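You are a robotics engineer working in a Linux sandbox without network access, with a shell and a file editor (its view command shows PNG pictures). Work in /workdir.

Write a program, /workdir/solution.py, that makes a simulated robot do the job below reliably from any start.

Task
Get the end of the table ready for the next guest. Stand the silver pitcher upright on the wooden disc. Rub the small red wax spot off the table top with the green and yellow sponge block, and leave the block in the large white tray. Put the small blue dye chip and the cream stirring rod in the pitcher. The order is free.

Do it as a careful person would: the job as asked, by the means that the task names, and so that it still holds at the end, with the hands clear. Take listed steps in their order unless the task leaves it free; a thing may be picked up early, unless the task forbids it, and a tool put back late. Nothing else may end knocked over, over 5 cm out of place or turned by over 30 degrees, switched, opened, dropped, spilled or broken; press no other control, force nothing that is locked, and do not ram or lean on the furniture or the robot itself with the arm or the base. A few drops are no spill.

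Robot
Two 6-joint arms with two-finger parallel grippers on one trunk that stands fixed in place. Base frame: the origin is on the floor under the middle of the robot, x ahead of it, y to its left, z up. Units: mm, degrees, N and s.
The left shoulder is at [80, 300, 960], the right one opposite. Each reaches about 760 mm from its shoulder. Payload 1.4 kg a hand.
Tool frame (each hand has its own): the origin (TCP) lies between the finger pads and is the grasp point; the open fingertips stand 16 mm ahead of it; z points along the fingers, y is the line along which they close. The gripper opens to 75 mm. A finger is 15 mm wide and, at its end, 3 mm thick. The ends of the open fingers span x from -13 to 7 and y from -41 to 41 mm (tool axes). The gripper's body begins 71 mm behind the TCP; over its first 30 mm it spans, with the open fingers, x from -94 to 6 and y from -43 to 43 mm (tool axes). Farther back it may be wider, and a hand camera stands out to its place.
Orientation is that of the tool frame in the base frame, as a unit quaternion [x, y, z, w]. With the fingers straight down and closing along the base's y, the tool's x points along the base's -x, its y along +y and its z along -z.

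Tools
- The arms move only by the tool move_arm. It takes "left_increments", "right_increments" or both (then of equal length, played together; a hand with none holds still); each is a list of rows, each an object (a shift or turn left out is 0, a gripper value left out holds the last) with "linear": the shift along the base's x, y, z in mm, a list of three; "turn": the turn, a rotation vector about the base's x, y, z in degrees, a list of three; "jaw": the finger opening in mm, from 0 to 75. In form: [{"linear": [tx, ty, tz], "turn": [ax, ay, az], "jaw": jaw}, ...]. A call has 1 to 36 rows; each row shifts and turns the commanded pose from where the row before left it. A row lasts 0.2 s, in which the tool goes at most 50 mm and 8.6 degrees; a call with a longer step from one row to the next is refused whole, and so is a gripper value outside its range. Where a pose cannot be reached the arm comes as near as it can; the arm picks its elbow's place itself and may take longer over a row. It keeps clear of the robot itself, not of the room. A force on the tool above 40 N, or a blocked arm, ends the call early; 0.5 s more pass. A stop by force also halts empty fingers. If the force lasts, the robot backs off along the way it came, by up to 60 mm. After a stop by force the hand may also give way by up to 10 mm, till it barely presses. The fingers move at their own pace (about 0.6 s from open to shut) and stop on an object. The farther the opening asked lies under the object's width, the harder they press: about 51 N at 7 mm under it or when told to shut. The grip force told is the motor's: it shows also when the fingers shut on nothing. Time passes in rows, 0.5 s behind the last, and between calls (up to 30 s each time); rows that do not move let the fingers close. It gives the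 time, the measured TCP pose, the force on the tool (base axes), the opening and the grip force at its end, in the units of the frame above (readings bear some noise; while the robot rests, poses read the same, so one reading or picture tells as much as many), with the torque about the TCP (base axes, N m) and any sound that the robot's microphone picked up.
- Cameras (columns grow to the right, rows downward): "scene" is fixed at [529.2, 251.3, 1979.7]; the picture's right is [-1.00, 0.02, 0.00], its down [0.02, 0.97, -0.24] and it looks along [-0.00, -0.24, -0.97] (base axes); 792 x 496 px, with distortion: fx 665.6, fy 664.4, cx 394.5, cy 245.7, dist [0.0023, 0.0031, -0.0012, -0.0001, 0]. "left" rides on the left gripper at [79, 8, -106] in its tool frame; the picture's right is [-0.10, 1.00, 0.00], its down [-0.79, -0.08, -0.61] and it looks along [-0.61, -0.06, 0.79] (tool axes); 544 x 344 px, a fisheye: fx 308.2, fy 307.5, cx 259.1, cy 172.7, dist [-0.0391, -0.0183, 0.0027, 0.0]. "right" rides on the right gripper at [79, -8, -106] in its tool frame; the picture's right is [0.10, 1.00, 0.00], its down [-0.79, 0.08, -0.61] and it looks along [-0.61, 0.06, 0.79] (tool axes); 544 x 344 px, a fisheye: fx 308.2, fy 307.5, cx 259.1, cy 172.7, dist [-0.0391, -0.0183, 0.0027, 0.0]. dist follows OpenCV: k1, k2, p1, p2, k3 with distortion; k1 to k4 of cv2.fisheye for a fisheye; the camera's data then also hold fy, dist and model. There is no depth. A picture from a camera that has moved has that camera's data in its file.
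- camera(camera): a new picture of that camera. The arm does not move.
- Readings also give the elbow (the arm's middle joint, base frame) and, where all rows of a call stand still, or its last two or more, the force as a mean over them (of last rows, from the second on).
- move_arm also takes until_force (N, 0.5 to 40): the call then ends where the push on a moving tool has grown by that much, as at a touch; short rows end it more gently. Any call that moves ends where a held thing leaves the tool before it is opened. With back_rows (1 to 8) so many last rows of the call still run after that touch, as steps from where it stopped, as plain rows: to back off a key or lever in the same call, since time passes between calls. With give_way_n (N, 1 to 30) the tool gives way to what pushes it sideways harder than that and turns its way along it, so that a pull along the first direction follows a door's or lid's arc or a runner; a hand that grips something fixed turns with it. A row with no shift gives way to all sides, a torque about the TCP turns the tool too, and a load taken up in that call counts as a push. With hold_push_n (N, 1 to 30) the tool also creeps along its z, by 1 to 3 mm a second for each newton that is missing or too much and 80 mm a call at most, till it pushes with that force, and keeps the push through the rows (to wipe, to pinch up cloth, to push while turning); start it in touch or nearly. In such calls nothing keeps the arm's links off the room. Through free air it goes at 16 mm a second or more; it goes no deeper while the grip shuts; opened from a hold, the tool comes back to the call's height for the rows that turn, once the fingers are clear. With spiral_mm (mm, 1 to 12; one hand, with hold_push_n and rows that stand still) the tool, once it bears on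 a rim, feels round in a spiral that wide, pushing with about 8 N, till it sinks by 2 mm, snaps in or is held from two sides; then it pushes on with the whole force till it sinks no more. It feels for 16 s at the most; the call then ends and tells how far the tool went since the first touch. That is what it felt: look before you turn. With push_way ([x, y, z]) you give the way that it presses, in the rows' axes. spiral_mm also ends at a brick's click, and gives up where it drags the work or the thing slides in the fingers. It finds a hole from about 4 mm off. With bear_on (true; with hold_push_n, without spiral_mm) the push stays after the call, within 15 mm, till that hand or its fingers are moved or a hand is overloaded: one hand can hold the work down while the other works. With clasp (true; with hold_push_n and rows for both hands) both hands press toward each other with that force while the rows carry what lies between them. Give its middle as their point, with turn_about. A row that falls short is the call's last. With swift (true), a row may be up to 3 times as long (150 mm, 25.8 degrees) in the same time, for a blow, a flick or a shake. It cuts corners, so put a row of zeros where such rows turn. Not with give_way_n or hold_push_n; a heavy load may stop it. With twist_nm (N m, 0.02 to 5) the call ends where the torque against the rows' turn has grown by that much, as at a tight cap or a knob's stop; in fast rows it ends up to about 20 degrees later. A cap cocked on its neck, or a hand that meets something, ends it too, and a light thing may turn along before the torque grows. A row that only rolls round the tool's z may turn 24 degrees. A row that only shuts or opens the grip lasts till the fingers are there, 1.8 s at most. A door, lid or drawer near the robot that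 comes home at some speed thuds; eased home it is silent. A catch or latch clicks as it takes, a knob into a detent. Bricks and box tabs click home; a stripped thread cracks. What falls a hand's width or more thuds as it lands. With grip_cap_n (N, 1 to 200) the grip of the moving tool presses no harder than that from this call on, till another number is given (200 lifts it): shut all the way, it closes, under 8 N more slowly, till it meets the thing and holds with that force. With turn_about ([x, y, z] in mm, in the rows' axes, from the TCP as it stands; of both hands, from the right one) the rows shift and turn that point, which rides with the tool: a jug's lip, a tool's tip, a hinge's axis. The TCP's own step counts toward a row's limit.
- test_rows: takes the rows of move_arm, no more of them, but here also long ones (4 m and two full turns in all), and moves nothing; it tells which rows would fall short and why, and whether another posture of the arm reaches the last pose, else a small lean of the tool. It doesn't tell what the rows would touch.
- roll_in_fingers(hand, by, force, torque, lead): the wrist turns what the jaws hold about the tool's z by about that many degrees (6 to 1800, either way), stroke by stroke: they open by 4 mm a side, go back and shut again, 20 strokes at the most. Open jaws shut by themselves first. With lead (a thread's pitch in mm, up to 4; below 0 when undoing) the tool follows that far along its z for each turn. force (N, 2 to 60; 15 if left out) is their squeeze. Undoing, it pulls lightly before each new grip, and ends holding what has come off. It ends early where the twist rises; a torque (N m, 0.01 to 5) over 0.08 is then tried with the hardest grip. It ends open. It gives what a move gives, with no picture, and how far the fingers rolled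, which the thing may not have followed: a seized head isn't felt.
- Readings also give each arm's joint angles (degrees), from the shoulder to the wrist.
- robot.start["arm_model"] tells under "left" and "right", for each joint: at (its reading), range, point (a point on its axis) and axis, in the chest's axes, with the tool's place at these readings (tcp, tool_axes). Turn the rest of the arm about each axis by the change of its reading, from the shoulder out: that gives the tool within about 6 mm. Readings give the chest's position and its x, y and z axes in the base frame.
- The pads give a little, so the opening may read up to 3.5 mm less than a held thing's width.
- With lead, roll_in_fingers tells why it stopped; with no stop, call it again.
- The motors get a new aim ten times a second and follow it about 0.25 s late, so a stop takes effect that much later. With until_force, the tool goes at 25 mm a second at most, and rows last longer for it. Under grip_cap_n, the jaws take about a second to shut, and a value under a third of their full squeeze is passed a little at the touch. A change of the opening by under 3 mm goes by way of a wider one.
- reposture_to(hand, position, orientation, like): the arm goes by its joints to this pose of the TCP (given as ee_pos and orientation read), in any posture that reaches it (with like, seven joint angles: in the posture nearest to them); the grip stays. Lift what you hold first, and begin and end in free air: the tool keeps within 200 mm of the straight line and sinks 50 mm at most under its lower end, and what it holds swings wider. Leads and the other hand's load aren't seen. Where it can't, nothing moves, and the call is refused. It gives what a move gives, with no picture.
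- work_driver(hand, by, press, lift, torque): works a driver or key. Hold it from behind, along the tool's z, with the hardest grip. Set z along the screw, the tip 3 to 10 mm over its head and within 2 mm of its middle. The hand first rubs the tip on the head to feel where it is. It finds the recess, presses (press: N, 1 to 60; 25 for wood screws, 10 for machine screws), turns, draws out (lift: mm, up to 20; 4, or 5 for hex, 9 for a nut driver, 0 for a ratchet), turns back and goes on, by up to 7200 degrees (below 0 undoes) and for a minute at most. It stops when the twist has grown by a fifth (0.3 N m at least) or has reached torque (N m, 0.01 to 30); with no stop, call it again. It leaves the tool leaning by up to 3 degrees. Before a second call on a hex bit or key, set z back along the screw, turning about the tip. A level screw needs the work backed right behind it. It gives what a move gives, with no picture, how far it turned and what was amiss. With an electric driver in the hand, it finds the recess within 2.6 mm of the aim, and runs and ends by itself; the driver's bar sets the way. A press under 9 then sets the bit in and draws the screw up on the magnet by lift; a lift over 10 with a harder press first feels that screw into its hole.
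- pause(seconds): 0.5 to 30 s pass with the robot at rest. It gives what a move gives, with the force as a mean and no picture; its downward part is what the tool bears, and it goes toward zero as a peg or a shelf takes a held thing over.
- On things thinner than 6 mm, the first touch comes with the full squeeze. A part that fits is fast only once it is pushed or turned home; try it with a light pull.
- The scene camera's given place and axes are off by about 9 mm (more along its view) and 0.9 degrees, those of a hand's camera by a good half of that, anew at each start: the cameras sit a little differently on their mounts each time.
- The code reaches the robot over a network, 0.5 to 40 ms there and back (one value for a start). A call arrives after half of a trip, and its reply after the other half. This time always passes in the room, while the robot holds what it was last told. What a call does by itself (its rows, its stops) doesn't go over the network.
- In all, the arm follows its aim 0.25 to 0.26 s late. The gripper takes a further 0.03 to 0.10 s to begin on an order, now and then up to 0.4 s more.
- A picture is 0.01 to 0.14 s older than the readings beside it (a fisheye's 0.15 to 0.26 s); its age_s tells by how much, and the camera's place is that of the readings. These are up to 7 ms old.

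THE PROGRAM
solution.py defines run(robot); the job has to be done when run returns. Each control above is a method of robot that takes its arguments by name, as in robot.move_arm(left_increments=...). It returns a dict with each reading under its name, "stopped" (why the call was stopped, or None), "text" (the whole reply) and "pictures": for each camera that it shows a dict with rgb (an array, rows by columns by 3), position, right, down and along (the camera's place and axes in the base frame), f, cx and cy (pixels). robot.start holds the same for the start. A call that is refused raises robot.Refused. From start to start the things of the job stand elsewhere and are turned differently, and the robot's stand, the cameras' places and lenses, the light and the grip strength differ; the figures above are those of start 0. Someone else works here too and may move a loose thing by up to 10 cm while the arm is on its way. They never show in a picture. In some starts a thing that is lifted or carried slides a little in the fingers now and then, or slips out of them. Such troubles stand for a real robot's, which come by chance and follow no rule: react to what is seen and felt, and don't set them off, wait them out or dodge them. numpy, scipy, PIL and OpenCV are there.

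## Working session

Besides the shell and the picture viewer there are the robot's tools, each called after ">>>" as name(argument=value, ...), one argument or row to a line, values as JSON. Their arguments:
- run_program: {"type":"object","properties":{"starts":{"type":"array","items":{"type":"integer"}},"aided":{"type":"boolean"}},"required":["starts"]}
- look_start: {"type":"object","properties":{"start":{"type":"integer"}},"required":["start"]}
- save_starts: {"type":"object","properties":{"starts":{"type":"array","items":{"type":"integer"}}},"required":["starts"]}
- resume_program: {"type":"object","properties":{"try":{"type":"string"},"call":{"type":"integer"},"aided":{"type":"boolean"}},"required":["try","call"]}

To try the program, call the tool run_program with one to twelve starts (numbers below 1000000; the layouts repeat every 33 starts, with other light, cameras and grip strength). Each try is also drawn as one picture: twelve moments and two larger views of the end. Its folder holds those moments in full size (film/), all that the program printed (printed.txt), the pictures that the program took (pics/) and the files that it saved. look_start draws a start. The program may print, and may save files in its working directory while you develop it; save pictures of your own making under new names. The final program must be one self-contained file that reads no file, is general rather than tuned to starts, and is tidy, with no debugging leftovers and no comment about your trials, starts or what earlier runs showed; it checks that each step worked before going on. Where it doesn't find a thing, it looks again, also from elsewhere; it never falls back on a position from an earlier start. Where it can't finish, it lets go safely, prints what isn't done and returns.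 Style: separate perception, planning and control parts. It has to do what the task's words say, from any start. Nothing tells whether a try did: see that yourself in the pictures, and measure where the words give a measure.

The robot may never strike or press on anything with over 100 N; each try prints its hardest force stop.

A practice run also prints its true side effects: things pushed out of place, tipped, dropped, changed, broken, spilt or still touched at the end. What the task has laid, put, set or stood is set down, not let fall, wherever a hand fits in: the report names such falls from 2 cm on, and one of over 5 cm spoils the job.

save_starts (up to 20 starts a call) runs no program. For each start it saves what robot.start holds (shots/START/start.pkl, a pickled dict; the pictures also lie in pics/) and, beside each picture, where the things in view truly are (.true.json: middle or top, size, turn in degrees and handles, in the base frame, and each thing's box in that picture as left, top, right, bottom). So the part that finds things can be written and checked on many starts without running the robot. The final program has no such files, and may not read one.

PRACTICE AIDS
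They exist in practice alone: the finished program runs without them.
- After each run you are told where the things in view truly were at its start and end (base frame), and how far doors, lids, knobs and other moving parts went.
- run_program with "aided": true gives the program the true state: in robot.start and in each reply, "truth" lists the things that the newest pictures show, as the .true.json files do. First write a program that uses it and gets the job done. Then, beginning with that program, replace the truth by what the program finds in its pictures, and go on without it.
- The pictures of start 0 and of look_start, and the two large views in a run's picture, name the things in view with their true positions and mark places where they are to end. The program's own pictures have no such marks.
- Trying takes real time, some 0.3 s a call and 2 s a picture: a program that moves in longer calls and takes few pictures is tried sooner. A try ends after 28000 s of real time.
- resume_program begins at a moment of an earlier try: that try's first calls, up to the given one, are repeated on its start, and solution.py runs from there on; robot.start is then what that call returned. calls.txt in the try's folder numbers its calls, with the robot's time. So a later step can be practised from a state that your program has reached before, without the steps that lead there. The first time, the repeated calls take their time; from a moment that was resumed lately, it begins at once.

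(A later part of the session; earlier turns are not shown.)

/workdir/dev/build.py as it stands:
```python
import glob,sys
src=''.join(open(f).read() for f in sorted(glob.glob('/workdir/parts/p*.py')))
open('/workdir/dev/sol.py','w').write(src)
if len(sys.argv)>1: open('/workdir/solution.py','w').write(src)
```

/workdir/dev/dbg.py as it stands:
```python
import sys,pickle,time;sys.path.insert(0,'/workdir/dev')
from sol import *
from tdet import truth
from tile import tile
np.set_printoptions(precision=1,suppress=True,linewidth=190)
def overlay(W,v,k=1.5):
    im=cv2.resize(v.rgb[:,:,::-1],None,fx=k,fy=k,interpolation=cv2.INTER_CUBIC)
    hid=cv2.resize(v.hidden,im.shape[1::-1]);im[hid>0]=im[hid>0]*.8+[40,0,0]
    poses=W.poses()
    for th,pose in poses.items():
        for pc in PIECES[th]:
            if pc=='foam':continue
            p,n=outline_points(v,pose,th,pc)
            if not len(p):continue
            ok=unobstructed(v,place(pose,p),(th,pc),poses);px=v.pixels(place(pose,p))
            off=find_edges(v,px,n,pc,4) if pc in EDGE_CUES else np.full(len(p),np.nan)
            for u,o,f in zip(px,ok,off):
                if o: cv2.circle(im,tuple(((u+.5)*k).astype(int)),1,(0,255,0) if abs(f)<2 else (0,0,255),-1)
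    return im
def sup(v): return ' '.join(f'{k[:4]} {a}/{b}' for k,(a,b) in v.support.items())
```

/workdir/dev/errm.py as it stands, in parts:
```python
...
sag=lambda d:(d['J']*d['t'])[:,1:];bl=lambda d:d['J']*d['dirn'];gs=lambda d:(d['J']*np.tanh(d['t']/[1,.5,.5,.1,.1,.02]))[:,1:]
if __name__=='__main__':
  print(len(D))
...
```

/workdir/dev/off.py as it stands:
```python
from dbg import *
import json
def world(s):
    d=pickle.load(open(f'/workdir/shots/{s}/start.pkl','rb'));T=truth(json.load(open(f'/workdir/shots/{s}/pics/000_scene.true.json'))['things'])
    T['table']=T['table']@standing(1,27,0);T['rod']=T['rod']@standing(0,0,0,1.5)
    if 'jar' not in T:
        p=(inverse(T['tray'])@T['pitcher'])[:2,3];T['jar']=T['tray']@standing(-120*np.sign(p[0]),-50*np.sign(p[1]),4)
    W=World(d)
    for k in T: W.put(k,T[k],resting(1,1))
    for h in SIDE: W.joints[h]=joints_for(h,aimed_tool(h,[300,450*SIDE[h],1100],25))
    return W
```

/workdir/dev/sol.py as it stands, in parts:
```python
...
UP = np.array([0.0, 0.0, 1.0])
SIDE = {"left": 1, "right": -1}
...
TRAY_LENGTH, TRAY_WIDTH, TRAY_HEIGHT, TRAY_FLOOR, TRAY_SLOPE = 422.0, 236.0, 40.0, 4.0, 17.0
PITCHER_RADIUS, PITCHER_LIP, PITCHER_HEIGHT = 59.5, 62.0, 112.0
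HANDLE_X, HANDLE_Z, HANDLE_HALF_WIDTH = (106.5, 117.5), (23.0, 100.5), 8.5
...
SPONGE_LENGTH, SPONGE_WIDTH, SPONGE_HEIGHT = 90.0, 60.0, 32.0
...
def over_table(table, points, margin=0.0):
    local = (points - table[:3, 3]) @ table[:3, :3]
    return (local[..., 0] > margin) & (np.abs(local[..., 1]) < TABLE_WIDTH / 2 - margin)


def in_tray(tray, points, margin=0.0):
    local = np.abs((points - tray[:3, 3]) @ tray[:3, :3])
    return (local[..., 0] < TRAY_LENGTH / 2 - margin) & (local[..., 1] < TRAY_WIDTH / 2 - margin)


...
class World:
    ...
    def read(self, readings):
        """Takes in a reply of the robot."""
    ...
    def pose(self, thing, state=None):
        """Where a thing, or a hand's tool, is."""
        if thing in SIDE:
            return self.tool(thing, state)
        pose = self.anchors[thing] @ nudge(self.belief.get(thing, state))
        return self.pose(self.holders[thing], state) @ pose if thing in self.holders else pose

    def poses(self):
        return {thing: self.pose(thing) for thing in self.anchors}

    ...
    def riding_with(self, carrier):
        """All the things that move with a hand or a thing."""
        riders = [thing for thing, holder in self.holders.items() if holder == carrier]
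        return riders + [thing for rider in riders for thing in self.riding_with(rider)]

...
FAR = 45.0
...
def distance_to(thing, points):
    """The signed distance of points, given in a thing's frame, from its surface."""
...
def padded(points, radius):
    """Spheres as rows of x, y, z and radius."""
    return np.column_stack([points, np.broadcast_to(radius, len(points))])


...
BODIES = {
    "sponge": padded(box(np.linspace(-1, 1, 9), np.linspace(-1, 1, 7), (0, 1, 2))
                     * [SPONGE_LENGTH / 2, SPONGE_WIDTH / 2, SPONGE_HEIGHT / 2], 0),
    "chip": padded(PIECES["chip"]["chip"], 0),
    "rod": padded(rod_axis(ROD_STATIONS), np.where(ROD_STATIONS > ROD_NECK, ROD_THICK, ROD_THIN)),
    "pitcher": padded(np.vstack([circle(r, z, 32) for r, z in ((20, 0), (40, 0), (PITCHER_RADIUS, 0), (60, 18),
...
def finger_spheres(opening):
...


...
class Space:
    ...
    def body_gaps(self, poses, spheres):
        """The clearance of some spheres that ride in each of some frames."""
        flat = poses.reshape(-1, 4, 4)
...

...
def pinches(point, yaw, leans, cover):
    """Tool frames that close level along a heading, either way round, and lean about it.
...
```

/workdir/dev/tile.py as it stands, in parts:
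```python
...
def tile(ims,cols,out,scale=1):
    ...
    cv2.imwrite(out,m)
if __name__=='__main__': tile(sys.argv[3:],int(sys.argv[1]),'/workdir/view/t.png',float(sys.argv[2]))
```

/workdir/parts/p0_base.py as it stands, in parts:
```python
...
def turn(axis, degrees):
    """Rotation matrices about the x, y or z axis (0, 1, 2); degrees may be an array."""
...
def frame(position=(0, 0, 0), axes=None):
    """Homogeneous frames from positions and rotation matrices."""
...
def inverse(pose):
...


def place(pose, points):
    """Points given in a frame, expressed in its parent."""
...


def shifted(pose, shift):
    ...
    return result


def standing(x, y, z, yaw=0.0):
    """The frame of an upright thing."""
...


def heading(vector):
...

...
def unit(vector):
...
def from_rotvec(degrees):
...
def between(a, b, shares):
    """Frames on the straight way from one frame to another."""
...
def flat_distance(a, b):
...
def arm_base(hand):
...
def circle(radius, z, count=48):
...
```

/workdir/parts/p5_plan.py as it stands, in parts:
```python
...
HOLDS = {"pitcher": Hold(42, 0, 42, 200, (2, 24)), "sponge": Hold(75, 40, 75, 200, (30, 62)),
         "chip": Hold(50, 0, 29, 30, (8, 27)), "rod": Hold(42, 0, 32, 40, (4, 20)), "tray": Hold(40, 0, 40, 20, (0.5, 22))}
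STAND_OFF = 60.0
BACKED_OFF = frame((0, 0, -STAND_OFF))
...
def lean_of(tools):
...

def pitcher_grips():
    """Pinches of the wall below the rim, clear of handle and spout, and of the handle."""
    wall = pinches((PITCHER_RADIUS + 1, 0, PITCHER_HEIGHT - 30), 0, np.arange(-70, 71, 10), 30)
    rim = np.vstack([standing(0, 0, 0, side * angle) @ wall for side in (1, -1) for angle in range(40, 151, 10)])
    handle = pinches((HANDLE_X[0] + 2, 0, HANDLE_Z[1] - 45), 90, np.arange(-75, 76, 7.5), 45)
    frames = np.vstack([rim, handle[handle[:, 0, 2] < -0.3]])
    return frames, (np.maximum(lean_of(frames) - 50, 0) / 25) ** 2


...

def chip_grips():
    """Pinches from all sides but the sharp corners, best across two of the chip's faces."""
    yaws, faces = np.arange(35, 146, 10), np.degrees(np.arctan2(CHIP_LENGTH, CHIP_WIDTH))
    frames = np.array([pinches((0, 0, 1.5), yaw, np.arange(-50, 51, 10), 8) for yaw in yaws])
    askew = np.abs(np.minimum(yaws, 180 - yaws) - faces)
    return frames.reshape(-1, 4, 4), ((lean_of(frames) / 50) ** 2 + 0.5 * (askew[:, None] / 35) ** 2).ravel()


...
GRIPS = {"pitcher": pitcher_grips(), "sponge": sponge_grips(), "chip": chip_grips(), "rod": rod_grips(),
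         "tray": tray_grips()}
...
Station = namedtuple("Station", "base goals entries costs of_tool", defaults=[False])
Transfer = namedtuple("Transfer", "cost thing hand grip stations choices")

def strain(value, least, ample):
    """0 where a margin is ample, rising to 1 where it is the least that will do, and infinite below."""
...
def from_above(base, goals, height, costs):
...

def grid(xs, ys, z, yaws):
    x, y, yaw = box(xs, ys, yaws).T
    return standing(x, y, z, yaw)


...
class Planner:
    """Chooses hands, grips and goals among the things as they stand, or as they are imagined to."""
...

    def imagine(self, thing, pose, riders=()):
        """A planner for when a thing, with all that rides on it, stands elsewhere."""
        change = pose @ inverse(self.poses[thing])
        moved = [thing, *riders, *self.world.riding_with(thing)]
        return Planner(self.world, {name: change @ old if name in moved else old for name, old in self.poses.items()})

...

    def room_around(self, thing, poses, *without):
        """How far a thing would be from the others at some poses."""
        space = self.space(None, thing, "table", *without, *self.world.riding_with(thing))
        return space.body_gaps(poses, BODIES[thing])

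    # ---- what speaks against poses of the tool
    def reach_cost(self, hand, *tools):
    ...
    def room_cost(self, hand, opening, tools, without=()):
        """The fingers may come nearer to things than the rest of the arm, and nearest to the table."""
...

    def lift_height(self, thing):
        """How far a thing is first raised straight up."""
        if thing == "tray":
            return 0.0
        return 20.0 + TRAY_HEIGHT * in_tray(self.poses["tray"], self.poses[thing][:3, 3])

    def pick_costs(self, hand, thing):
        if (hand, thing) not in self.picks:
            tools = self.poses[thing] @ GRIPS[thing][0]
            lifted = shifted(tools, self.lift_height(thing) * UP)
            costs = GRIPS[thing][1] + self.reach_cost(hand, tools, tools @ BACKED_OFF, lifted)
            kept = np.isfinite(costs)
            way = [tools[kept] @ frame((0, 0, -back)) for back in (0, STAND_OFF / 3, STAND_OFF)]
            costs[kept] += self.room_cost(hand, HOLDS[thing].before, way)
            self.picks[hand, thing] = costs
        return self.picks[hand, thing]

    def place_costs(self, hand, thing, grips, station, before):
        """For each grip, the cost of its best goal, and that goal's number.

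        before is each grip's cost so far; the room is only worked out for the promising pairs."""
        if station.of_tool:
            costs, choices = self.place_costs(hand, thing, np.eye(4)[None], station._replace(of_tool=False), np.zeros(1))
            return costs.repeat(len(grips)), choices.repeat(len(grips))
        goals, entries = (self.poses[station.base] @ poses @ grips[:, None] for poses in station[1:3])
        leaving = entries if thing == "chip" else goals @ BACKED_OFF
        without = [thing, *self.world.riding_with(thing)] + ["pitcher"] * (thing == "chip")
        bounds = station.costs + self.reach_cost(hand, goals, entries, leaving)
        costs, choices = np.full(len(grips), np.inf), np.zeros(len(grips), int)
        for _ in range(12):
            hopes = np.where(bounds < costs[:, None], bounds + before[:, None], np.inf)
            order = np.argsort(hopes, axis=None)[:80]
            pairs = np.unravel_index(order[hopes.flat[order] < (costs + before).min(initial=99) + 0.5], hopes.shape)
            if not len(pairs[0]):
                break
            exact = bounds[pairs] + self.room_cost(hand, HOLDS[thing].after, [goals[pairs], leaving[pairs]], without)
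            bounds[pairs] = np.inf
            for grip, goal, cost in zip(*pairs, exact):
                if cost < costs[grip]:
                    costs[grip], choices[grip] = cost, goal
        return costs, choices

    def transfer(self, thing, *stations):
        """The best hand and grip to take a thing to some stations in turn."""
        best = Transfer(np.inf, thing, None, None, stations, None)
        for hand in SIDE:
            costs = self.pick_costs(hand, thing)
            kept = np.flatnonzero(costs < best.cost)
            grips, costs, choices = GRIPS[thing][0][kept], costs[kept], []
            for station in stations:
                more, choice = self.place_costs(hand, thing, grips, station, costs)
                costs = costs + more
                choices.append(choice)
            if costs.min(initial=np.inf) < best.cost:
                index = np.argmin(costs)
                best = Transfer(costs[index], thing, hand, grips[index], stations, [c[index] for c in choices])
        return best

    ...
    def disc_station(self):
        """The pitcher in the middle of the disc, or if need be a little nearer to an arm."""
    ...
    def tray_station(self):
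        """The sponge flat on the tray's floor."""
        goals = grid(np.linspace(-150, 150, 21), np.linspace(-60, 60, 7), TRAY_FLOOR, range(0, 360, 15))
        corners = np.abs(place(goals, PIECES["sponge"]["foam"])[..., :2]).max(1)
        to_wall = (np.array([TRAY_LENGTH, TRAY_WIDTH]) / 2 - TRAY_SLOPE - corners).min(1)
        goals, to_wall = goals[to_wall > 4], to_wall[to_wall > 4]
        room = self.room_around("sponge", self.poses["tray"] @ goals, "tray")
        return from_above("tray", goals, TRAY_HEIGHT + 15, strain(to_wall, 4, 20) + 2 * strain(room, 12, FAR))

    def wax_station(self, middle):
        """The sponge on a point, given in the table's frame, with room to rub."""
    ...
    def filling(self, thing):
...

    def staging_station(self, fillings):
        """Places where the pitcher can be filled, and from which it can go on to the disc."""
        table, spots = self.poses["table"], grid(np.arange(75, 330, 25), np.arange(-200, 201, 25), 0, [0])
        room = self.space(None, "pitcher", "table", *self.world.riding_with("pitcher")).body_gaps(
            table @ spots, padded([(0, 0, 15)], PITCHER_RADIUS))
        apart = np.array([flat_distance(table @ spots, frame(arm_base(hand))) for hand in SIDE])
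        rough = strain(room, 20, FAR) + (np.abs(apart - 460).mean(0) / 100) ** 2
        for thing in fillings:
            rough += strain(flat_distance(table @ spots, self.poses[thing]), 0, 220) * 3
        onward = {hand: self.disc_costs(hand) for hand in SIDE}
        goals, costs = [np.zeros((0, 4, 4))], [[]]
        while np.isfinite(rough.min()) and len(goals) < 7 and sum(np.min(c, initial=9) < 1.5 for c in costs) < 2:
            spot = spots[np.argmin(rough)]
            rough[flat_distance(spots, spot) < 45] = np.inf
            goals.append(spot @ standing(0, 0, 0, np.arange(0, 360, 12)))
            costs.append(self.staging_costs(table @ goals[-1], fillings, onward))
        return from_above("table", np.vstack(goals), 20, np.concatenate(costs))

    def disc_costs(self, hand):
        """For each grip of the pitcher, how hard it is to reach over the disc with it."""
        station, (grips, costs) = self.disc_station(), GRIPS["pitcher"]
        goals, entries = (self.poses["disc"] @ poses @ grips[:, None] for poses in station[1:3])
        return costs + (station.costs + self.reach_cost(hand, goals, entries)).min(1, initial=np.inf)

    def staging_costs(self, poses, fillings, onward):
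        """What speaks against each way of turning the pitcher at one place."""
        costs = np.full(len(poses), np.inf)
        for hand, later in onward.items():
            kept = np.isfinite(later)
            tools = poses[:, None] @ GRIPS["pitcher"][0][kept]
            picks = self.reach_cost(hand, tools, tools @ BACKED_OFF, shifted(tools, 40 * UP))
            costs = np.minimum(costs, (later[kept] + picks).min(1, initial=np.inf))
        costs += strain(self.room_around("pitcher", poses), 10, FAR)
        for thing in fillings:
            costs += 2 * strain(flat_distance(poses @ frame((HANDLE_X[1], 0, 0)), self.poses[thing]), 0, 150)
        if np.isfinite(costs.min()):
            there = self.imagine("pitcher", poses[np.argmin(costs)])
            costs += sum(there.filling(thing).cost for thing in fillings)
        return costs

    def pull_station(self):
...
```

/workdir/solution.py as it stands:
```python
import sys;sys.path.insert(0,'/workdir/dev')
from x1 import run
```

```bash
cd /workdir/dev; cat > /tmp/d.py <<'E'
from off import *
I=np.eye(4)
def gaps(G,op):
    out=[]
    for back in (0,20,60):
        T=G@frame((0,0,-back))
        for S in (finger_spheres(op),HAND_BODY):
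            P=place(T,S[:,:3]);d=distance_to('pitcher',P)-S[:,3];out.append(round(d.min(),1))
    return out,round((place(G,HAND_BODY[:,:3])[:,2]).min())
for depth in (30,24,18,12):
  for lean in (40,50,60,70,80):
    G=standing(0,0,0,90)@pinches((60.5,0,112-depth),0,[lean,-lean],depth)
    G=[g for g in G if g[0,2]>0 and g[2,0]<0][0]
    print(depth,lean,G[:3,3],gaps(G,42),gaps(G,50)[0])
for depth in (45,35,25):
  for lean in (40,50,60,70,80):
    G=pinches((108.5,0,100.5-depth),90,[lean,-lean],depth)
    G=[g for g in G if g[0,2]<0 and g[2,0]<0][0]
    print('H',depth,lean,G[:3,3],gaps(G,42))
E
PYTHONPATH=. python3 /tmp/d.py
```

```text
Traceback (most recent call last):
  File "/tmp/d.py", line 1, in <module>
    from off import *
  File "/workdir/dev/off.py", line 1, in <module>
    from dbg import *
  File "/workdir/dev/dbg.py", line 2, in <module>
    from sol import *
  File "/workdir/dev/sol.py", line 11, in <module>
    import cv2
ModuleNotFoundError: No module named 'cv2'
```

```bash
cd /workdir/dev; cp /tmp/d.py d.py; python3 d.py
```

```text
30 40 [ 1.3 60.5 98.1] ([np.float64(13.5), np.float64(31.8), np.float64(14.2), np.float64(47.1), np.float64(18.6), np.float64(81.7)], 118) [np.float64(16.3), np.float64(31.8), np.float64(17.2), np.float64(47.1), np.float64(20.3), np.float64(81.7)]
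30 50 [ 4.7 60.5 96.9] ([np.float64(9.7), np.float64(20.9), np.float64(10.7), np.float64(35.1), np.float64(12.1), np.float64(68.8)], 92) [np.float64(12.1), np.float64(20.9), np.float64(12.9), np.float64(35.1), np.float64(14.3), np.float64(68.8)]
30 60 [11.2 60.5 95.2] ([np.float64(4.8), np.float64(8.5), np.float64(5.1), np.float64(21.3), np.float64(6.9), np.float64(54.5)], 64) [np.float64(5.9), np.float64(8.5), np.float64(7.0), np.float64(21.3), np.float64(8.6), np.float64(54.5)]
30 70 [12.8 60.5 93.1] ([np.float64(-4.4), np.float64(-4.2), np.float64(-2.4), np.float64(11.7), np.float64(-1.9), np.float64(45.3)], 36) [np.float64(-1.9), np.float64(-4.2), np.float64(-2.5), np.float64(11.7), np.float64(-0.2), np.float64(45.3)]
30 80 [13.6 60.5 90.7] ([np.float64(-3.8), np.float64(-6.3), np.float64(-2.8), np.float64(10.1), np.float64(-1.8), np.float64(42.8)], 10) [np.float64(-2.9), np.float64(-6.3), np.float64(-3.6), np.float64(10.1), np.float64(-1.4), np.float64(42.8)]
24 40 [ -1.3  60.5 104.1] ([np.float64(14.9), np.float64(37.7), np.float64(15.8), np.float64(53.3), np.float64(23.4), np.float64(88.0)], 124) [np.float64(17.9), np.float64(37.7), np.float64(18.8), np.float64(53.3), np.float64(24.5), np.float64(88.0)]
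24 50 [  1.3  60.5 102.9] ([np.float64(11.9), np.float64(26.9), np.float64(12.8), np.float64(41.8), np.float64(16.0), np.float64(75.5)], 98) [np.float64(14.4), np.float64(26.9), np.float64(15.2), np.float64(41.8), np.float64(17.3), np.float64(75.5)]
24 60 [  6.   60.5 101.2] ([np.float64(7.2), np.float64(14.5), np.float64(7.7), np.float64(29.0), np.float64(9.2), np.float64(62.1)], 70) [np.float64(8.5), np.float64(14.5), np.float64(9.7), np.float64(29.0), np.float64(11.0), np.float64(62.1)]
24 70 [12.8 60.5 99.1] ([np.float64(-1.0), np.float64(1.0), np.float64(0.7), np.float64(15.0), np.float64(1.7), np.float64(48.3)], 42) [np.float64(-0.1), np.float64(1.0), np.float64(0.7), np.float64(15.0), np.float64(2.6), np.float64(48.3)]
24 80 [13.6 60.5 96.7] ([np.float64(-3.8), np.float64(-6.1), np.float64(-2.6), np.float64(11.2), np.float64(-1.7), np.float64(43.7)], 16) [np.float64(-2.7), np.float64(-6.1), np.float64(-3.5), np.float64(11.2), np.float64(-1.3), np.float64(43.7)]
18 40 [ -3.8  60.5 110.1] ([np.float64(16.2), np.float64(43.7), np.float64(17.0), np.float64(59.5), np.float64(28.7), np.float64(94.4)], 130) [np.float64(19.4), np.float64(43.7), np.float64(20.3), np.float64(59.5), np.float64(29.4), np.float64(94.4)]
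18 50 [ -2.2  60.5 108.9] ([np.float64(13.9), np.float64(33.0), np.float64(14.9), np.float64(48.5), np.float64(21.0), np.float64(82.3)], 104) [np.float64(16.6), np.float64(33.0), np.float64(17.5), np.float64(48.5), np.float64(21.7), np.float64(82.3)]
18 60 [  0.8  60.5 107.2] ([np.float64(9.7), np.float64(21.1), np.float64(10.4), np.float64(36.4), np.float64(12.6), np.float64(69.8)], 76) [np.float64(11.2), np.float64(21.1), np.float64(12.2), np.float64(36.4), np.float64(13.6), np.float64(69.8)]
18 70 [  9.1  60.5 105.1] ([np.float64(3.4), np.float64(6.9), np.float64(4.3), np.float64(21.8), np.float64(6.1), np.float64(54.5)], 48) [np.float64(5.0), np.float64(6.9), np.float64(5.2), np.float64(21.8), np.float64(7.0), np.float64(54.5)]
18 80 [ 13.6  60.5 102.7] ([np.float64(-3.9), np.float64(-6.0), np.float64(-1.8), np.float64(11.7), np.float64(-1.2), np.float64(44.7)], 22) [np.float64(-2.6), np.float64(-6.0), np.float64(-3.3), np.float64(11.7), np.float64(-1.2), np.float64(44.7)]
12 40 [ -6.4  60.5 116.1] ([np.float64(17.3), np.float64(49.7), np.float64(17.9), np.float64(65.8), np.float64(34.3), np.float64(100.7)], 136) [np.float64(20.8), np.float64(49.7), np.float64(21.4), np.float64(65.8), np.float64(34.8), np.float64(100.7)]
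12 50 [ -6.   60.5 114.9] ([np.float64(15.8), np.float64(39.3), np.float64(16.7), np.float64(55.4), np.float64(26.6), np.float64(89.3)], 110) [np.float64(18.5), np.float64(39.3), np.float64(19.4), np.float64(55.4), np.float64(26.9), np.float64(89.3)]
12 60 [ -4.1  60.5 113.2] ([np.float64(12.3), np.float64(28.1), np.float64(13.2), np.float64(43.3), np.float64(18.0), np.float64(77.4)], 82) [np.float64(14.0), np.float64(28.1), np.float64(14.9), np.float64(43.3), np.float64(18.2), np.float64(77.4)]
12 70 [  1.4  60.5 111.1] ([np.float64(6.6), np.float64(14.8), np.float64(7.7), np.float64(29.6), np.float64(8.9), np.float64(63.9)], 54) [np.float64(8.0), np.float64(14.8), np.float64(8.5), np.float64(29.6), np.float64(9.9), np.float64(63.9)]
12 80 [ 13.8  60.5 108.7] ([np.float64(-1.8), np.float64(-1.8), np.float64(-0.1), np.float64(13.5), np.float64(1.0), np.float64(46.1)], 28) [np.float64(-1.1), np.float64(-1.8), np.float64(-0.6), np.float64(13.5), np.float64(1.7), np.float64(46.1)]
H 45 40 [101.3   0.   71.6] ([np.float64(10.9), np.float64(33.5), np.float64(11.7), np.float64(53.5), np.float64(17.1), np.float64(93.5)], 91)
H 45 50 [98.4  0.  70.4] ([np.float64(11.0), np.float64(32.3), np.float64(11.7), np.float64(52.2), np.float64(16.1), np.float64(92.1)], 66)
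H 45 60 [96.9  0.  68.7] ([np.float64(10.7), np.float64(32.3), np.float64(11.7), np.float64(52.3), np.float64(18.0), np.float64(92.3)], 37)
H 45 70 [95.7  0.  66.6] ([np.float64(10.9), np.float64(34.3), np.float64(11.7), np.float64(54.2), np.float64(20.7), np.float64(94.1)], 10)
H 45 80 [94.9  0.  64.2] ([np.float64(11.0), np.float64(37.4), np.float64(12.0), np.float64(57.4), np.float64(22.9), np.float64(97.4)], -16)
H 35 40 [105.3   0.   81.6] ([np.float64(11.4), np.float64(43.8), np.float64(12.2), np.float64(63.8), np.float64(25.0), np.float64(103.7)], 101)
H 35 50 [100.7   0.   80.4] ([np.float64(11.0), np.float64(40.2), np.float64(12.0), np.float64(60.2), np.float64(22.1), np.float64(100.2)], 76)
H 35 60 [96.9  0.  78.7] ([np.float64(11.0), np.float64(37.3), np.float64(12.0), np.float64(57.3), np.float64(19.7), np.float64(97.3)], 47)
H 35 70 [95.7  0.  76.6] ([np.float64(11.0), np.float64(37.5), np.float64(12.0), np.float64(57.5), np.float64(20.7), np.float64(97.4)], 20)
H 35 80 [94.9  0.  74.2] ([np.float64(11.1), np.float64(39.3), np.float64(12.0), np.float64(59.2), np.float64(22.9), np.float64(99.2)], -6)
H 25 40 [109.5  -0.   91.6] ([np.float64(11.7), np.float64(54.3), np.float64(12.5), np.float64(74.2), np.float64(34.4), np.float64(114.1)], 111)
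H 25 50 [106.8   0.   90.4] ([np.float64(11.7), np.float64(51.6), np.float64(12.5), np.float64(71.5), np.float64(31.9), np.float64(111.5)], 86)
H 25 60 [101.6   0.   88.7] ([np.float64(11.4), np.float64(46.5), np.float64(12.3), np.float64(66.5), np.float64(27.4), np.float64(106.4)], 57)
H 25 70 [95.7  0.  86.6] ([np.float64(11.1), np.float64(40.8), np.float64(12.0), np.float64(60.8), np.float64(22.6), np.float64(100.8)], 30)
H 25 80 [94.9  0.  84.2] ([np.float64(11.2), np.float64(41.2), np.float64(12.0), np.float64(61.1), np.float64(22.9), np.float64(101.0)], 4)
```

```bash
cd /workdir; python3 - <<'E'
p='parts/p5_plan.py';s=open(p).read()
a=s.index("def pitcher_grips():");b=s.index("def chip_grips():")
s=s[:a]+'''def either_way(*leans):
    return np.unique([sign * lean for lean in leans for sign in (1, -1)])


def pitcher_grips():
    """Pinches of the wall below the rim, clear of handle and spout, and of the handle."""
    wall = np.vstack([pinches((PITCHER_RADIUS + 1, 0, PITCHER_HEIGHT - depth), 0, either_way(*leans), depth)
                      for depth, leans in ((30, (0, 15, 30, 40)), (25, (48, 54)), (20, (60,)), (16, (65,)))])
    rim = np.vstack([standing(0, 0, 0, side * angle) @ wall for side in (1, -1) for angle in range(40, 151, 10)])
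    handle = np.vstack([pinches((HANDLE_X[0] + 2, 0, HANDLE_Z[1] - depth), 90, either_way(*leans), depth)
                        for depth, leans in ((45, (20, 30, 40, 48, 55, 62)), (35, (55, 62, 68)), (26, (62, 68, 74)))])
    handle = handle[handle[:, 0, 2] < 0]
    return np.vstack([rim, handle]), np.append((np.maximum(lean_of(rim) - 48, 0) / 18) ** 2,
                                               (np.maximum(handle[:, 2, 3] - 70, 0) / 20) ** 2)


def sponge_grips():
    """Pinches across the sponge; a leaning hand holds it a little higher, and nearer to the arm."""
    frames = np.vstack([pinches((0, 0, 8 + lean / 10), 90, either_way(lean), SPONGE_HEIGHT - 8 - lean / 10)
                        for lean in (0, 10, 20, 30, 38, 45)])
    return shifted(frames, -15 * frames[:, :3, 2] * [1, 0, 0]), (lean_of(frames) / 45) ** 2


'''+s[b:]
s=s.replace('''def grid(xs, ys, z, yaws):''','''# The hand reaches farther the more it leans, so it may tip what it lifts: degrees, and what speaks against it.
TIPS = {0: 0.0, 10: 0.3, 20: 0.9}


def raised(poses, height, tip, toward):
    """Upright things lifted clear of a height, and tipped toward a point."""
    outward = unit((poses[..., :3, 3] - toward) * [1, 1, 0])
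    return frame(poses[..., :3, 3] + (height + 55 * np.sin(np.radians(tip))) * UP,
                 from_rotvec(np.cross(outward, UP) * tip) @ poses[..., :3, :3])


def grid(xs, ys, z, yaws):''')
s=s.replace('''Transfer = namedtuple("Transfer", "cost thing hand grip stations choices")''','''Transfer = namedtuple("Transfer", "cost thing hand grip tip stations choices")''')
a=s.index("    def pick_costs(");b=s.index("    def place_costs(")
s=s[:a]+'''    def lifted(self, hand, thing, tip):
        """A thing's pose once it is just clear of what it stood on or in."""
        height = 20.0 + TRAY_HEIGHT * in_tray(self.poses["tray"], self.poses[thing][:3, 3])
        return raised(self.poses[thing], height * (thing != "tray"), tip, arm_base(hand))

    def pick_costs(self, hand, thing):
        """For each grip, the cost of taking and lifting a thing with it, and how far the thing is tipped."""
        if (hand, thing) not in self.picks:
            (grips, costs), hold = GRIPS[thing], HOLDS[thing]
            tools = self.poses[thing] @ grips
            costs = costs + self.reach_cost(hand, tools, tools @ BACKED_OFF)
            kept = np.isfinite(costs)
            way = [tools[kept] @ frame((0, 0, -back)) for back in (0, STAND_OFF / 3, STAND_OFF)]
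            costs[kept] += self.room_cost(hand, hold.before, way)
            kept, tips = np.isfinite(costs), list(TIPS)[:1 if thing == "tray" else None]
            lifts = np.full((len(tips), len(grips)), np.inf)
            for row, tip in zip(lifts, tips):
                tools = self.lifted(hand, thing, tip) @ grips[kept]
                row[kept] = TIPS[tip] + self.reach_cost(hand, tools) + self.room_cost(hand, 20, [tools], self.load(thing))
            self.picks[hand, thing] = costs + lifts.min(0), np.array(tips)[lifts.argmin(0)]
        return self.picks[hand, thing]

'''+s[b:]
a=s.index("    def lift_height(");b=s.index("    def lifted(")
s=s[:a]+s[b:]
s=s.replace('''    def room_around(self, thing, poses, *without):
        """How far a thing would be from the others at some poses."""
        space = self.space(None, thing, "table", *without, *self.world.riding_with(thing))
        return space.body_gaps(poses, BODIES[thing])
''','''    def load(self, thing):
        """A thing and all that moves with it."""
        if thing == "tray":
            return [name for name, pose in self.poses.items() if name != "table" and in_tray(self.poses["tray"], pose[:3, 3])]
        return [thing, *self.world.riding_with(thing)]

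    def room_around(self, thing, poses, *without):
        """How far a thing would be from the others at some poses."""
        return self.space(None, "table", *self.load(thing), *without).body_gaps(poses, BODIES[thing])

    def nearer_hand(self, thing):
        return min(SIDE, key=lambda hand: flat_distance(self.poses[thing], frame(arm_base(hand))))
''')
s=s.replace('''    def imagine(self, thing, pose, riders=()):
        """A planner for when a thing, with all that rides on it, stands elsewhere."""
        change = pose @ inverse(self.poses[thing])
        moved = [thing, *riders, *self.world.riding_with(thing)]
''','''    def imagine(self, thing, pose):
        """A planner for when a thing, with all that rides on it, stands elsewhere."""
        change, moved = pose @ inverse(self.poses[thing]), self.load(thing)
''')
s=s.replace('''        without = [thing, *self.world.riding_with(thing)] + ["pitcher"] * (thing == "chip")''','''        without = self.load(thing) + ["pitcher"] * (thing == "chip")''')
s=s.replace('''self.room_cost(hand, HOLDS[thing].after, [goals[pairs], leaving[pairs]], without)''','''self.room_cost(hand, HOLDS[thing].after, [way[pairs] for way in ways], without)''')
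s=s.replace('''        leaving = entries if thing == "chip" else goals @ BACKED_OFF
''','''        ways = [goals, entries] + [goals @ BACKED_OFF] * (thing != "chip")
''').replace("self.reach_cost(hand, goals, entries, leaving)","self.reach_cost(hand, *ways)")
s=s.replace('''        best = Transfer(np.inf, thing, None, None, stations, None)
        for hand in SIDE:
            costs = self.pick_costs(hand, thing)
''','''        best = Transfer(np.inf, thing, None, None, 0, stations, None)
        for hand in SIDE:
            costs, tips = self.pick_costs(hand, thing)
''').replace('''grips[index], stations, [c[index] for c in choices])''','''grips[index], tips[kept[index]], stations,
                                [choice[index] for choice in choices])''')
s=s.replace('''        return from_above("tray", goals, TRAY_HEIGHT + 15, strain(to_wall, 4, 20) + 2 * strain(room, 12, FAR))
''','''        costs = strain(to_wall, 4, 20) + 2 * strain(room, 12, FAR)
        goals, costs = goals[np.isfinite(costs)], costs[np.isfinite(costs)]
        toward = place(inverse(self.poses["tray"]), arm_base(self.nearer_hand("tray"))[None])[0]
        return Station("tray", np.vstack([goals] * len(TIPS)),
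                       np.vstack([raised(goals, TRAY_HEIGHT + 10, tip, toward) for tip in TIPS]),
                       np.concatenate([costs + cost for cost in TIPS.values()]))
''')
a=s.index("    def staging_station(");
s=s[:a]+'''    def staging_station(self, fillings):
        """Places where the pitcher can be filled, and from which it best goes on to the disc."""
        table, spots = self.poses["table"], grid(np.arange(75, 330, 25), np.arange(-200, 201, 25), 0, [0])
        room = self.space(None, "table", *self.load("pitcher")).body_gaps(table @ spots, padded([(0, 0, 15)], PITCHER_RADIUS))
        far = {hand: (np.maximum(flat_distance(table @ spots, frame(arm_base(hand))) - 430, 0) / 70) ** 2 for hand in SIDE}
        rough = strain(room, 20, FAR) + 0.2 * sum(far.values())
        for thing in fillings:
            rough += np.min([self.pick_costs(hand, thing)[0].min().clip(0, 9) + far[hand] for hand in SIDE], 0)
            rough += 3 * strain(flat_distance(table @ spots, self.poses[thing]), 0, 220)
        onward = {hand: self.disc_costs(hand) for hand in SIDE}
        goals, costs = [np.zeros((0, 4, 4))], [[]]
        while np.isfinite(rough.min()) and len(goals) < 7 and sum(np.min(c, initial=9) < 1.5 for c in costs) < 3:
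            spot = spots[np.argmin(rough)]
            rough[flat_distance(spots, spot) < 45] = np.inf
            goals.append(spot @ standing(0, 0, 0, np.arange(0, 360, 10)))
            costs.append(self.staging_costs(table @ goals[-1], fillings, onward))
        return from_above("table", np.vstack(goals), 20, np.concatenate(costs))

    def disc_costs(self, hand):
        """For each grip of the pitcher, how hard it is to reach over the disc with it."""
        station, (grips, costs) = self.disc_station(), GRIPS["pitcher"]
        goals, entries = (self.poses["disc"] @ poses @ grips[:, None] for poses in station[1:3])
        return costs + (station.costs + self.reach_cost(hand, goals, entries)).min(1, initial=np.inf)

    def staging_costs(self, poses, fillings, onward):
        """What speaks against each way of turning the pitcher at one place; at worst it is turned once more."""
        costs = np.full(len(poses), min(np.min(later) for later in onward.values()).clip(0, 9) + 2.5)
        for hand, later in onward.items():
            kept = np.isfinite(later)
            tools = poses[:, None] @ GRIPS["pitcher"][0][kept]
            picks = self.reach_cost(hand, tools, tools @ BACKED_OFF, shifted(tools, 40 * UP))
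            costs = np.minimum(costs, (later[kept] + picks).min(1, initial=np.inf))
        costs += strain(self.room_around("pitcher", poses), 10, FAR)
        for thing in fillings:
            costs += 2 * strain(flat_distance(poses @ frame((HANDLE_X[1], 0, 0)), self.poses[thing]), 0, 150)
        if np.isfinite(costs.min()):
            there = self.imagine("pitcher", poses[np.argmin(costs)])
            costs += sum(there.filling(thing).cost for thing in fillings)
        return costs

    def pull_station(self, gain):
        """The tray drawn toward the robot over free table; gain tells what is left to overcome from there."""
        tray, table = self.poses["tray"], self.poses["table"]
        toward = heading(arm_base(self.nearer_hand("tray")) - tray[:3, 3])
        goals, costs = [], []
        for angle, length in itertools.product(toward + np.arange(-40, 41, 20), range(40, 201, 20)):
            way = between(tray, shifted(tray, length * turn(2, angle)[:, 0]), np.linspace(0.25, 1, 4))
            there = self.imagine("tray", way[-1])
            borne = over_table(table, np.array([there.poses[thing][:3, 3] for thing in self.load("tray")]), 30).all()
            cost = strain(self.room_around("tray", way), 8, 30).max() + length / 100 if borne else np.inf
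            goals.append(inverse(table) @ way[-1])
            costs.append(cost + gain(there) if np.isfinite(cost) else cost)
        return from_above("table", np.array(goals), 0, np.array(costs))
'''
open(p,'w').write(s)
E
python3 dev/build.py; cat > dev/t_plan.py <<'E'
from off import *
def d(t): 
    return f"{t.cost:.1f}"+(f"{t.hand[0]}/{lean_of(t.grip):.0f}"+(f'+{t.tip}' if t.tip else '')+('H' if t.thing=='pitcher' and np.hypot(*t.grip[:2,3])>85 else '') if t.hand else '')
for s in eval(sys.argv[1]):
    W=world(s);P=Planner(W);t0=time.process_time();o=[]
    dist=lambda th,h:flat_distance(P.poses[th],frame(arm_base(h)))
    o.append(f"P{dist('pitcher','right'):.0f}/{dist('pitcher','left'):.0f} D{dist('disc','left'):.0f}/{dist('disc','right'):.0f}")
    pick=P.transfer('pitcher');o.append('pick '+d(pick))
    Q=P.imagine('pitcher',P.poses['disc']@standing(0,0,14))
    o.append('spg '+d(P.transfer('sponge',P.wax_station((96,-48)),P.tray_station()))+' '+d(Q.transfer('sponge',Q.wax_station((96,-48)),Q.tray_station())))
    if pick.cost>2:
        P=P.imagine('sponge',P.poses['tray']@standing(0,0,4));st=P.pull_station(lambda p:p.transfer('pitcher').cost*2);t=P.transfer('tray',st);o.append('pull '+d(t))
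        if t.hand:
            g=P.poses['table']@st.goals[t.choices[0]];o.append(f"{flat_distance(g,P.poses['tray']):.0f}");P=P.imagine('tray',g)
    st=P.staging_station(['chip','rod']);t=P.transfer('pitcher',st);o.append('stage '+d(t))
    if t.hand:
        g=P.poses['table']@st.goals[t.choices[0]];Q=P.imagine('pitcher',g)
        o.append(f"{g[:2,3].round()} "+d(Q.filling('chip'))+' '+d(Q.filling('rod'))+' '+d(Q.transfer('pitcher',Q.disc_station())))
    else: o.append(f'{st.costs.min(initial=99):.1f} '+d(P.transfer('chip'))+' '+d(P.transfer('rod')))
    print(s,' | '.join(o),f'{time.process_time()-t0:.0f}s',flush=True)
E
cat > dev/both.sh <<'E'
#!/bin/bash
cd /workdir/dev; export OMP_NUM_THREADS=1 OPENBLAS_NUM_THREADS=1
python3 $1 "${2:-list(range(33))}[0::2]" "${@:3}" > /tmp/a.txt 2>&1 & python3 $1 "${2:-list(range(33))}[1::2]" "${@:3}" > /tmp/b.txt 2>&1; wait; cat /tmp/a.txt /tmp/b.txt | sort -n -s
E
chmod +x dev/both.sh; dev/both.sh t_plan.py
```

```text
0 P624/714 D491/650 | pick 1.1r/54+10 | spg inf 1.3r/38 | stage inf | 99.0 0.2l/20 0.0l/12 7s
1 P598/779 D637/807 | pick 0.3r/48+10 | spg inf 1.0r/38 | stage 1.6r/48+10 | [426. -48.] 0.8r/40 0.4l/24 0.0l/62H 17s
2 P754/889 D597/692 | pick inf | spg 2.0r/30 2.0r/30 | pull 2.0r/23 | 180 | stage 0.6r/48 | [376.  77.] 0.1l/10 0.4l/0 0.0r/48H 19s
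3 P594/688 D589/759 | pick 0.0l/62H | spg inf 1.3r/30 | stage 0.8l/62H | [376. -23.] 0.2l/20 0.4l/12 0.0l/48 15s
4 P690/933 D774/788 | pick 3.2r/65+10 | spg 1.9r/45 1.3r/45 | pull 2.0r/23 | 120 | stage inf | 99.0 inf 1.7l/42+10 9s
5 P631/655 D558/739 | pick 1.1r/54+10 | spg inf 1.3r/38 | stage 1.7r/54+10 | [376. -98.] 0.2r/20 0.4l/12 0.0l/48 13s
6 P570/850 D786/728 | pick 0.0r/48 | spg inf 0.7r/30 | stage 5.1r/48 | [ 480. -193.] 2.5r/40+10 3.2l/38+10 0.4l/68H 9s
7 P728/921 D523/723 | pick 0.5r/55+10H | spg inf inf | stage inf | 99.0 0.7l/40 0.1l/12 11s
8 P670/957 D476/545 | pick 0.0r/48H | spg inf 2.4r/45 | stage 1.1r/48H | [ 376. -198.] 0.5r/20 0.6l/24 0.0r/40 11s
9 P609/815 D574/670 | pick 0.3r/48+10 | spg inf 1.1r/38 | stage 1.0r/48+10 | [376. -23.] 0.1l/10 0.4l/24 0.0l/48 13s
10 P636/744 D594/788 | pick 1.2r/54+10 | spg inf 1.7r/45 | stage inf | 99.0 0.2l/20 0.1l/12 10s
11 P619/753 D443/603 | pick 0.6r/48+10 | spg inf 1.4r/38 | stage 2.1r/48+10 | [ 451. -123.] 0.3r/20 0.6l/27 0.0r/62H 14s
12 P663/819 D544/676 | pick 1.9r/60+10 | spg inf 1.8r/45 | stage 2.5r/60+10 | [426.   2.] 0.1l/10 0.4l/24 0.0l/40 15s
13 P601/971 D745/693 | pick 0.0r/62H | spg 4.4r/45 1.1r/38 | stage inf | 99.0 1.2l/50 1.7l/42+10 8s
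14 P758/959 D687/718 | pick inf | spg 2.7r/38 2.7r/38 | pull 2.1r/23 | 200 | stage 2.6r/54 | [501. -73.] 1.0r/30 0.6l/24 0.2r/55H 27s
15 P761/920 D678/733 | pick inf | spg 3.1r/45 3.1r/45 | pull 2.1r/23 | 200 | stage 1.0r/48+10 | [376. -48.] 0.2l/20 0.4l/24 0.0r/62H 22s
16 P609/970 D741/645 | pick 0.3r/48+10 | spg 0.4r/20 0.4r/20 | stage inf | 99.0 5.4l/50+10 1.7l/42+10 7s
17 P770/760 D529/731 | pick inf | spg inf inf | pull 2.3r/27 | 200 | stage inf | 99.0 0.7l/20 0.0l/12 7s
18 P706/1020 D823/770 | pick inf | spg 0.8r/30 0.8r/30 | pull 1.5r/23 | 140 | stage 6.9r/54 | [ 533. -140.] 1.7r/30 3.4l/38+10 0.3r/68H 16s
19 P615/805 D658/743 | pick 0.4r/48+10 | spg inf 1.3r/38 | stage inf | 99.0 inf 0.0l/12 10s
20 P664/993 D836/771 | pick 1.9r/60+10 | spg 2.3r/30 2.3r/30 | stage 9.3r/60+10 | [ 463. -140.] 5.0r/40+10 3.1l/38+10 0.2r/68H 9s
21 P666/785 D641/728 | pick 2.0r/60+10 | spg inf inf | pull 1.2r/23 | 100 | stage 2.7l/62+10H | [551. 227.] 1.4l/30 0.5l/27 0.0l/62H 20s
22 P566/768 D712/714 | pick 0.0r/48 | spg inf 0.8r/30 | stage 1.7r/48 | [ 426. -148.] 0.8r/40 0.8l/36 0.0l/62H 14s
23 P602/756 D603/723 | pick 0.3r/48+10 | spg inf inf | stage 1.2r/48+10 | [376. -48.] 0.5l/30 0.4l/24 0.0l/62H 14s
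24 P614/981 D794/764 | pick 0.4r/48+10 | spg 0.4r/20 0.4r/20 | stage inf | 99.0 0.7r/40 1.7l/42+10 8s
25 P606/733 D662/809 | pick 0.3r/48+10 | spg inf 1.1r/38 | stage 0.8r/48+10 | [426.   2.] 0.1l/10 0.4l/24 0.0l/62H 16s
26 P621/833 D598/626 | pick 0.9r/48+10 | spg inf 1.3r/45 | stage inf | 99.0 0.2r/20 0.0l/12 5s
27 P636/744 D636/732 | pick 1.2r/54+10 | spg inf 1.3r/45 | stage 2.1r/54+10 | [476.  77.] 0.4l/30 0.5l/27 0.0l/62H 15s
28 P741/945 D644/707 | pick inf | spg 1.3r/30 1.3r/30 | pull 1.9r/23 | 180 | stage 1.0r/48 | [376. -23.] 0.2l/20 0.4l/24 0.0r/62H 21s
29 P577/675 D561/701 | pick 0.2r/48 | spg inf 0.8r/30 | stage 1.3r/54 | [451. 177.] 0.2l/20 0.4l/24 0.0l/48 13s
30 P547/830 D788/736 | pick 0.0r/48 | spg 2.5r/45 0.7r/30 | stage 5.2r/48 | [ 480. -193.] 1.1r/40 4.0l/38+10 0.5l/68H 9s
31 P762/937 D594/710 | pick inf | spg inf inf | pull 2.1r/23 | 200 | stage inf | 99.0 0.2l/20 0.0l/12 13s
32 P669/722 D489/695 | pick 2.4r/60+10 | spg inf inf | pull 1.1r/23 | 100 | stage 0.4r/48 | [376.  52.] 0.1l/10 0.4l/0 0.0l/40 30s
```

```bash
cd /workdir/dev; cat > top.py <<'E'
from off import *
def draw(poses,title='',tools=(),k=0.42):
    im=np.full((int(950*k),int(1150*k),3),255,np.uint8)
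    px=lambda P:np.stack([(500-P[...,1])*k,(950-P[...,0])*k],-1).astype(np.int32)
    col=dict(table=(170,210,240),tray=(200,200,200),disc=(60,140,200),pitcher=(70,70,70),jar=(200,100,200),sponge=(0,150,0),chip=(255,0,0),rod=(0,120,160))
    for th in col:
        if th in poses:
            for pc in PIECES[th].values(): cv2.fillConvexPoly(im,cv2.convexHull(px(place(poses[th],pc))),col[th])
    cv2.circle(im,tuple(px(place(poses['table'],np.array([[96.,-48,0]]))[0])),8,(0,0,220),-1)
    for h in SIDE:
        for r in (10,500,650): cv2.circle(im,tuple(px(arm_base(h))),int(r*k),(0,0,255) if h=='right' else (255,100,0),1)
    for T in tools:
        for p in px(place(T,np.vstack([HAND_BODY,finger_spheres(20)])[:,:3])): cv2.circle(im,tuple(p),0,(0,0,0),1)
    cv2.putText(im,title,(5,25),0,.8,(0,0,0),2);cv2.rectangle(im,(0,0),im.shape[1::-1],(0,0,0));return im
if __name__=='__main__':
    tile([draw(world(s).poses(),str(s)) for s in eval(sys.argv[1])],4,'/workdir/view/t.png')
E
python3 top.py "[0,7,10,26,17,31,13,16,24,19,4,20,21,23,32,18]"
```

```text
(no output)
```

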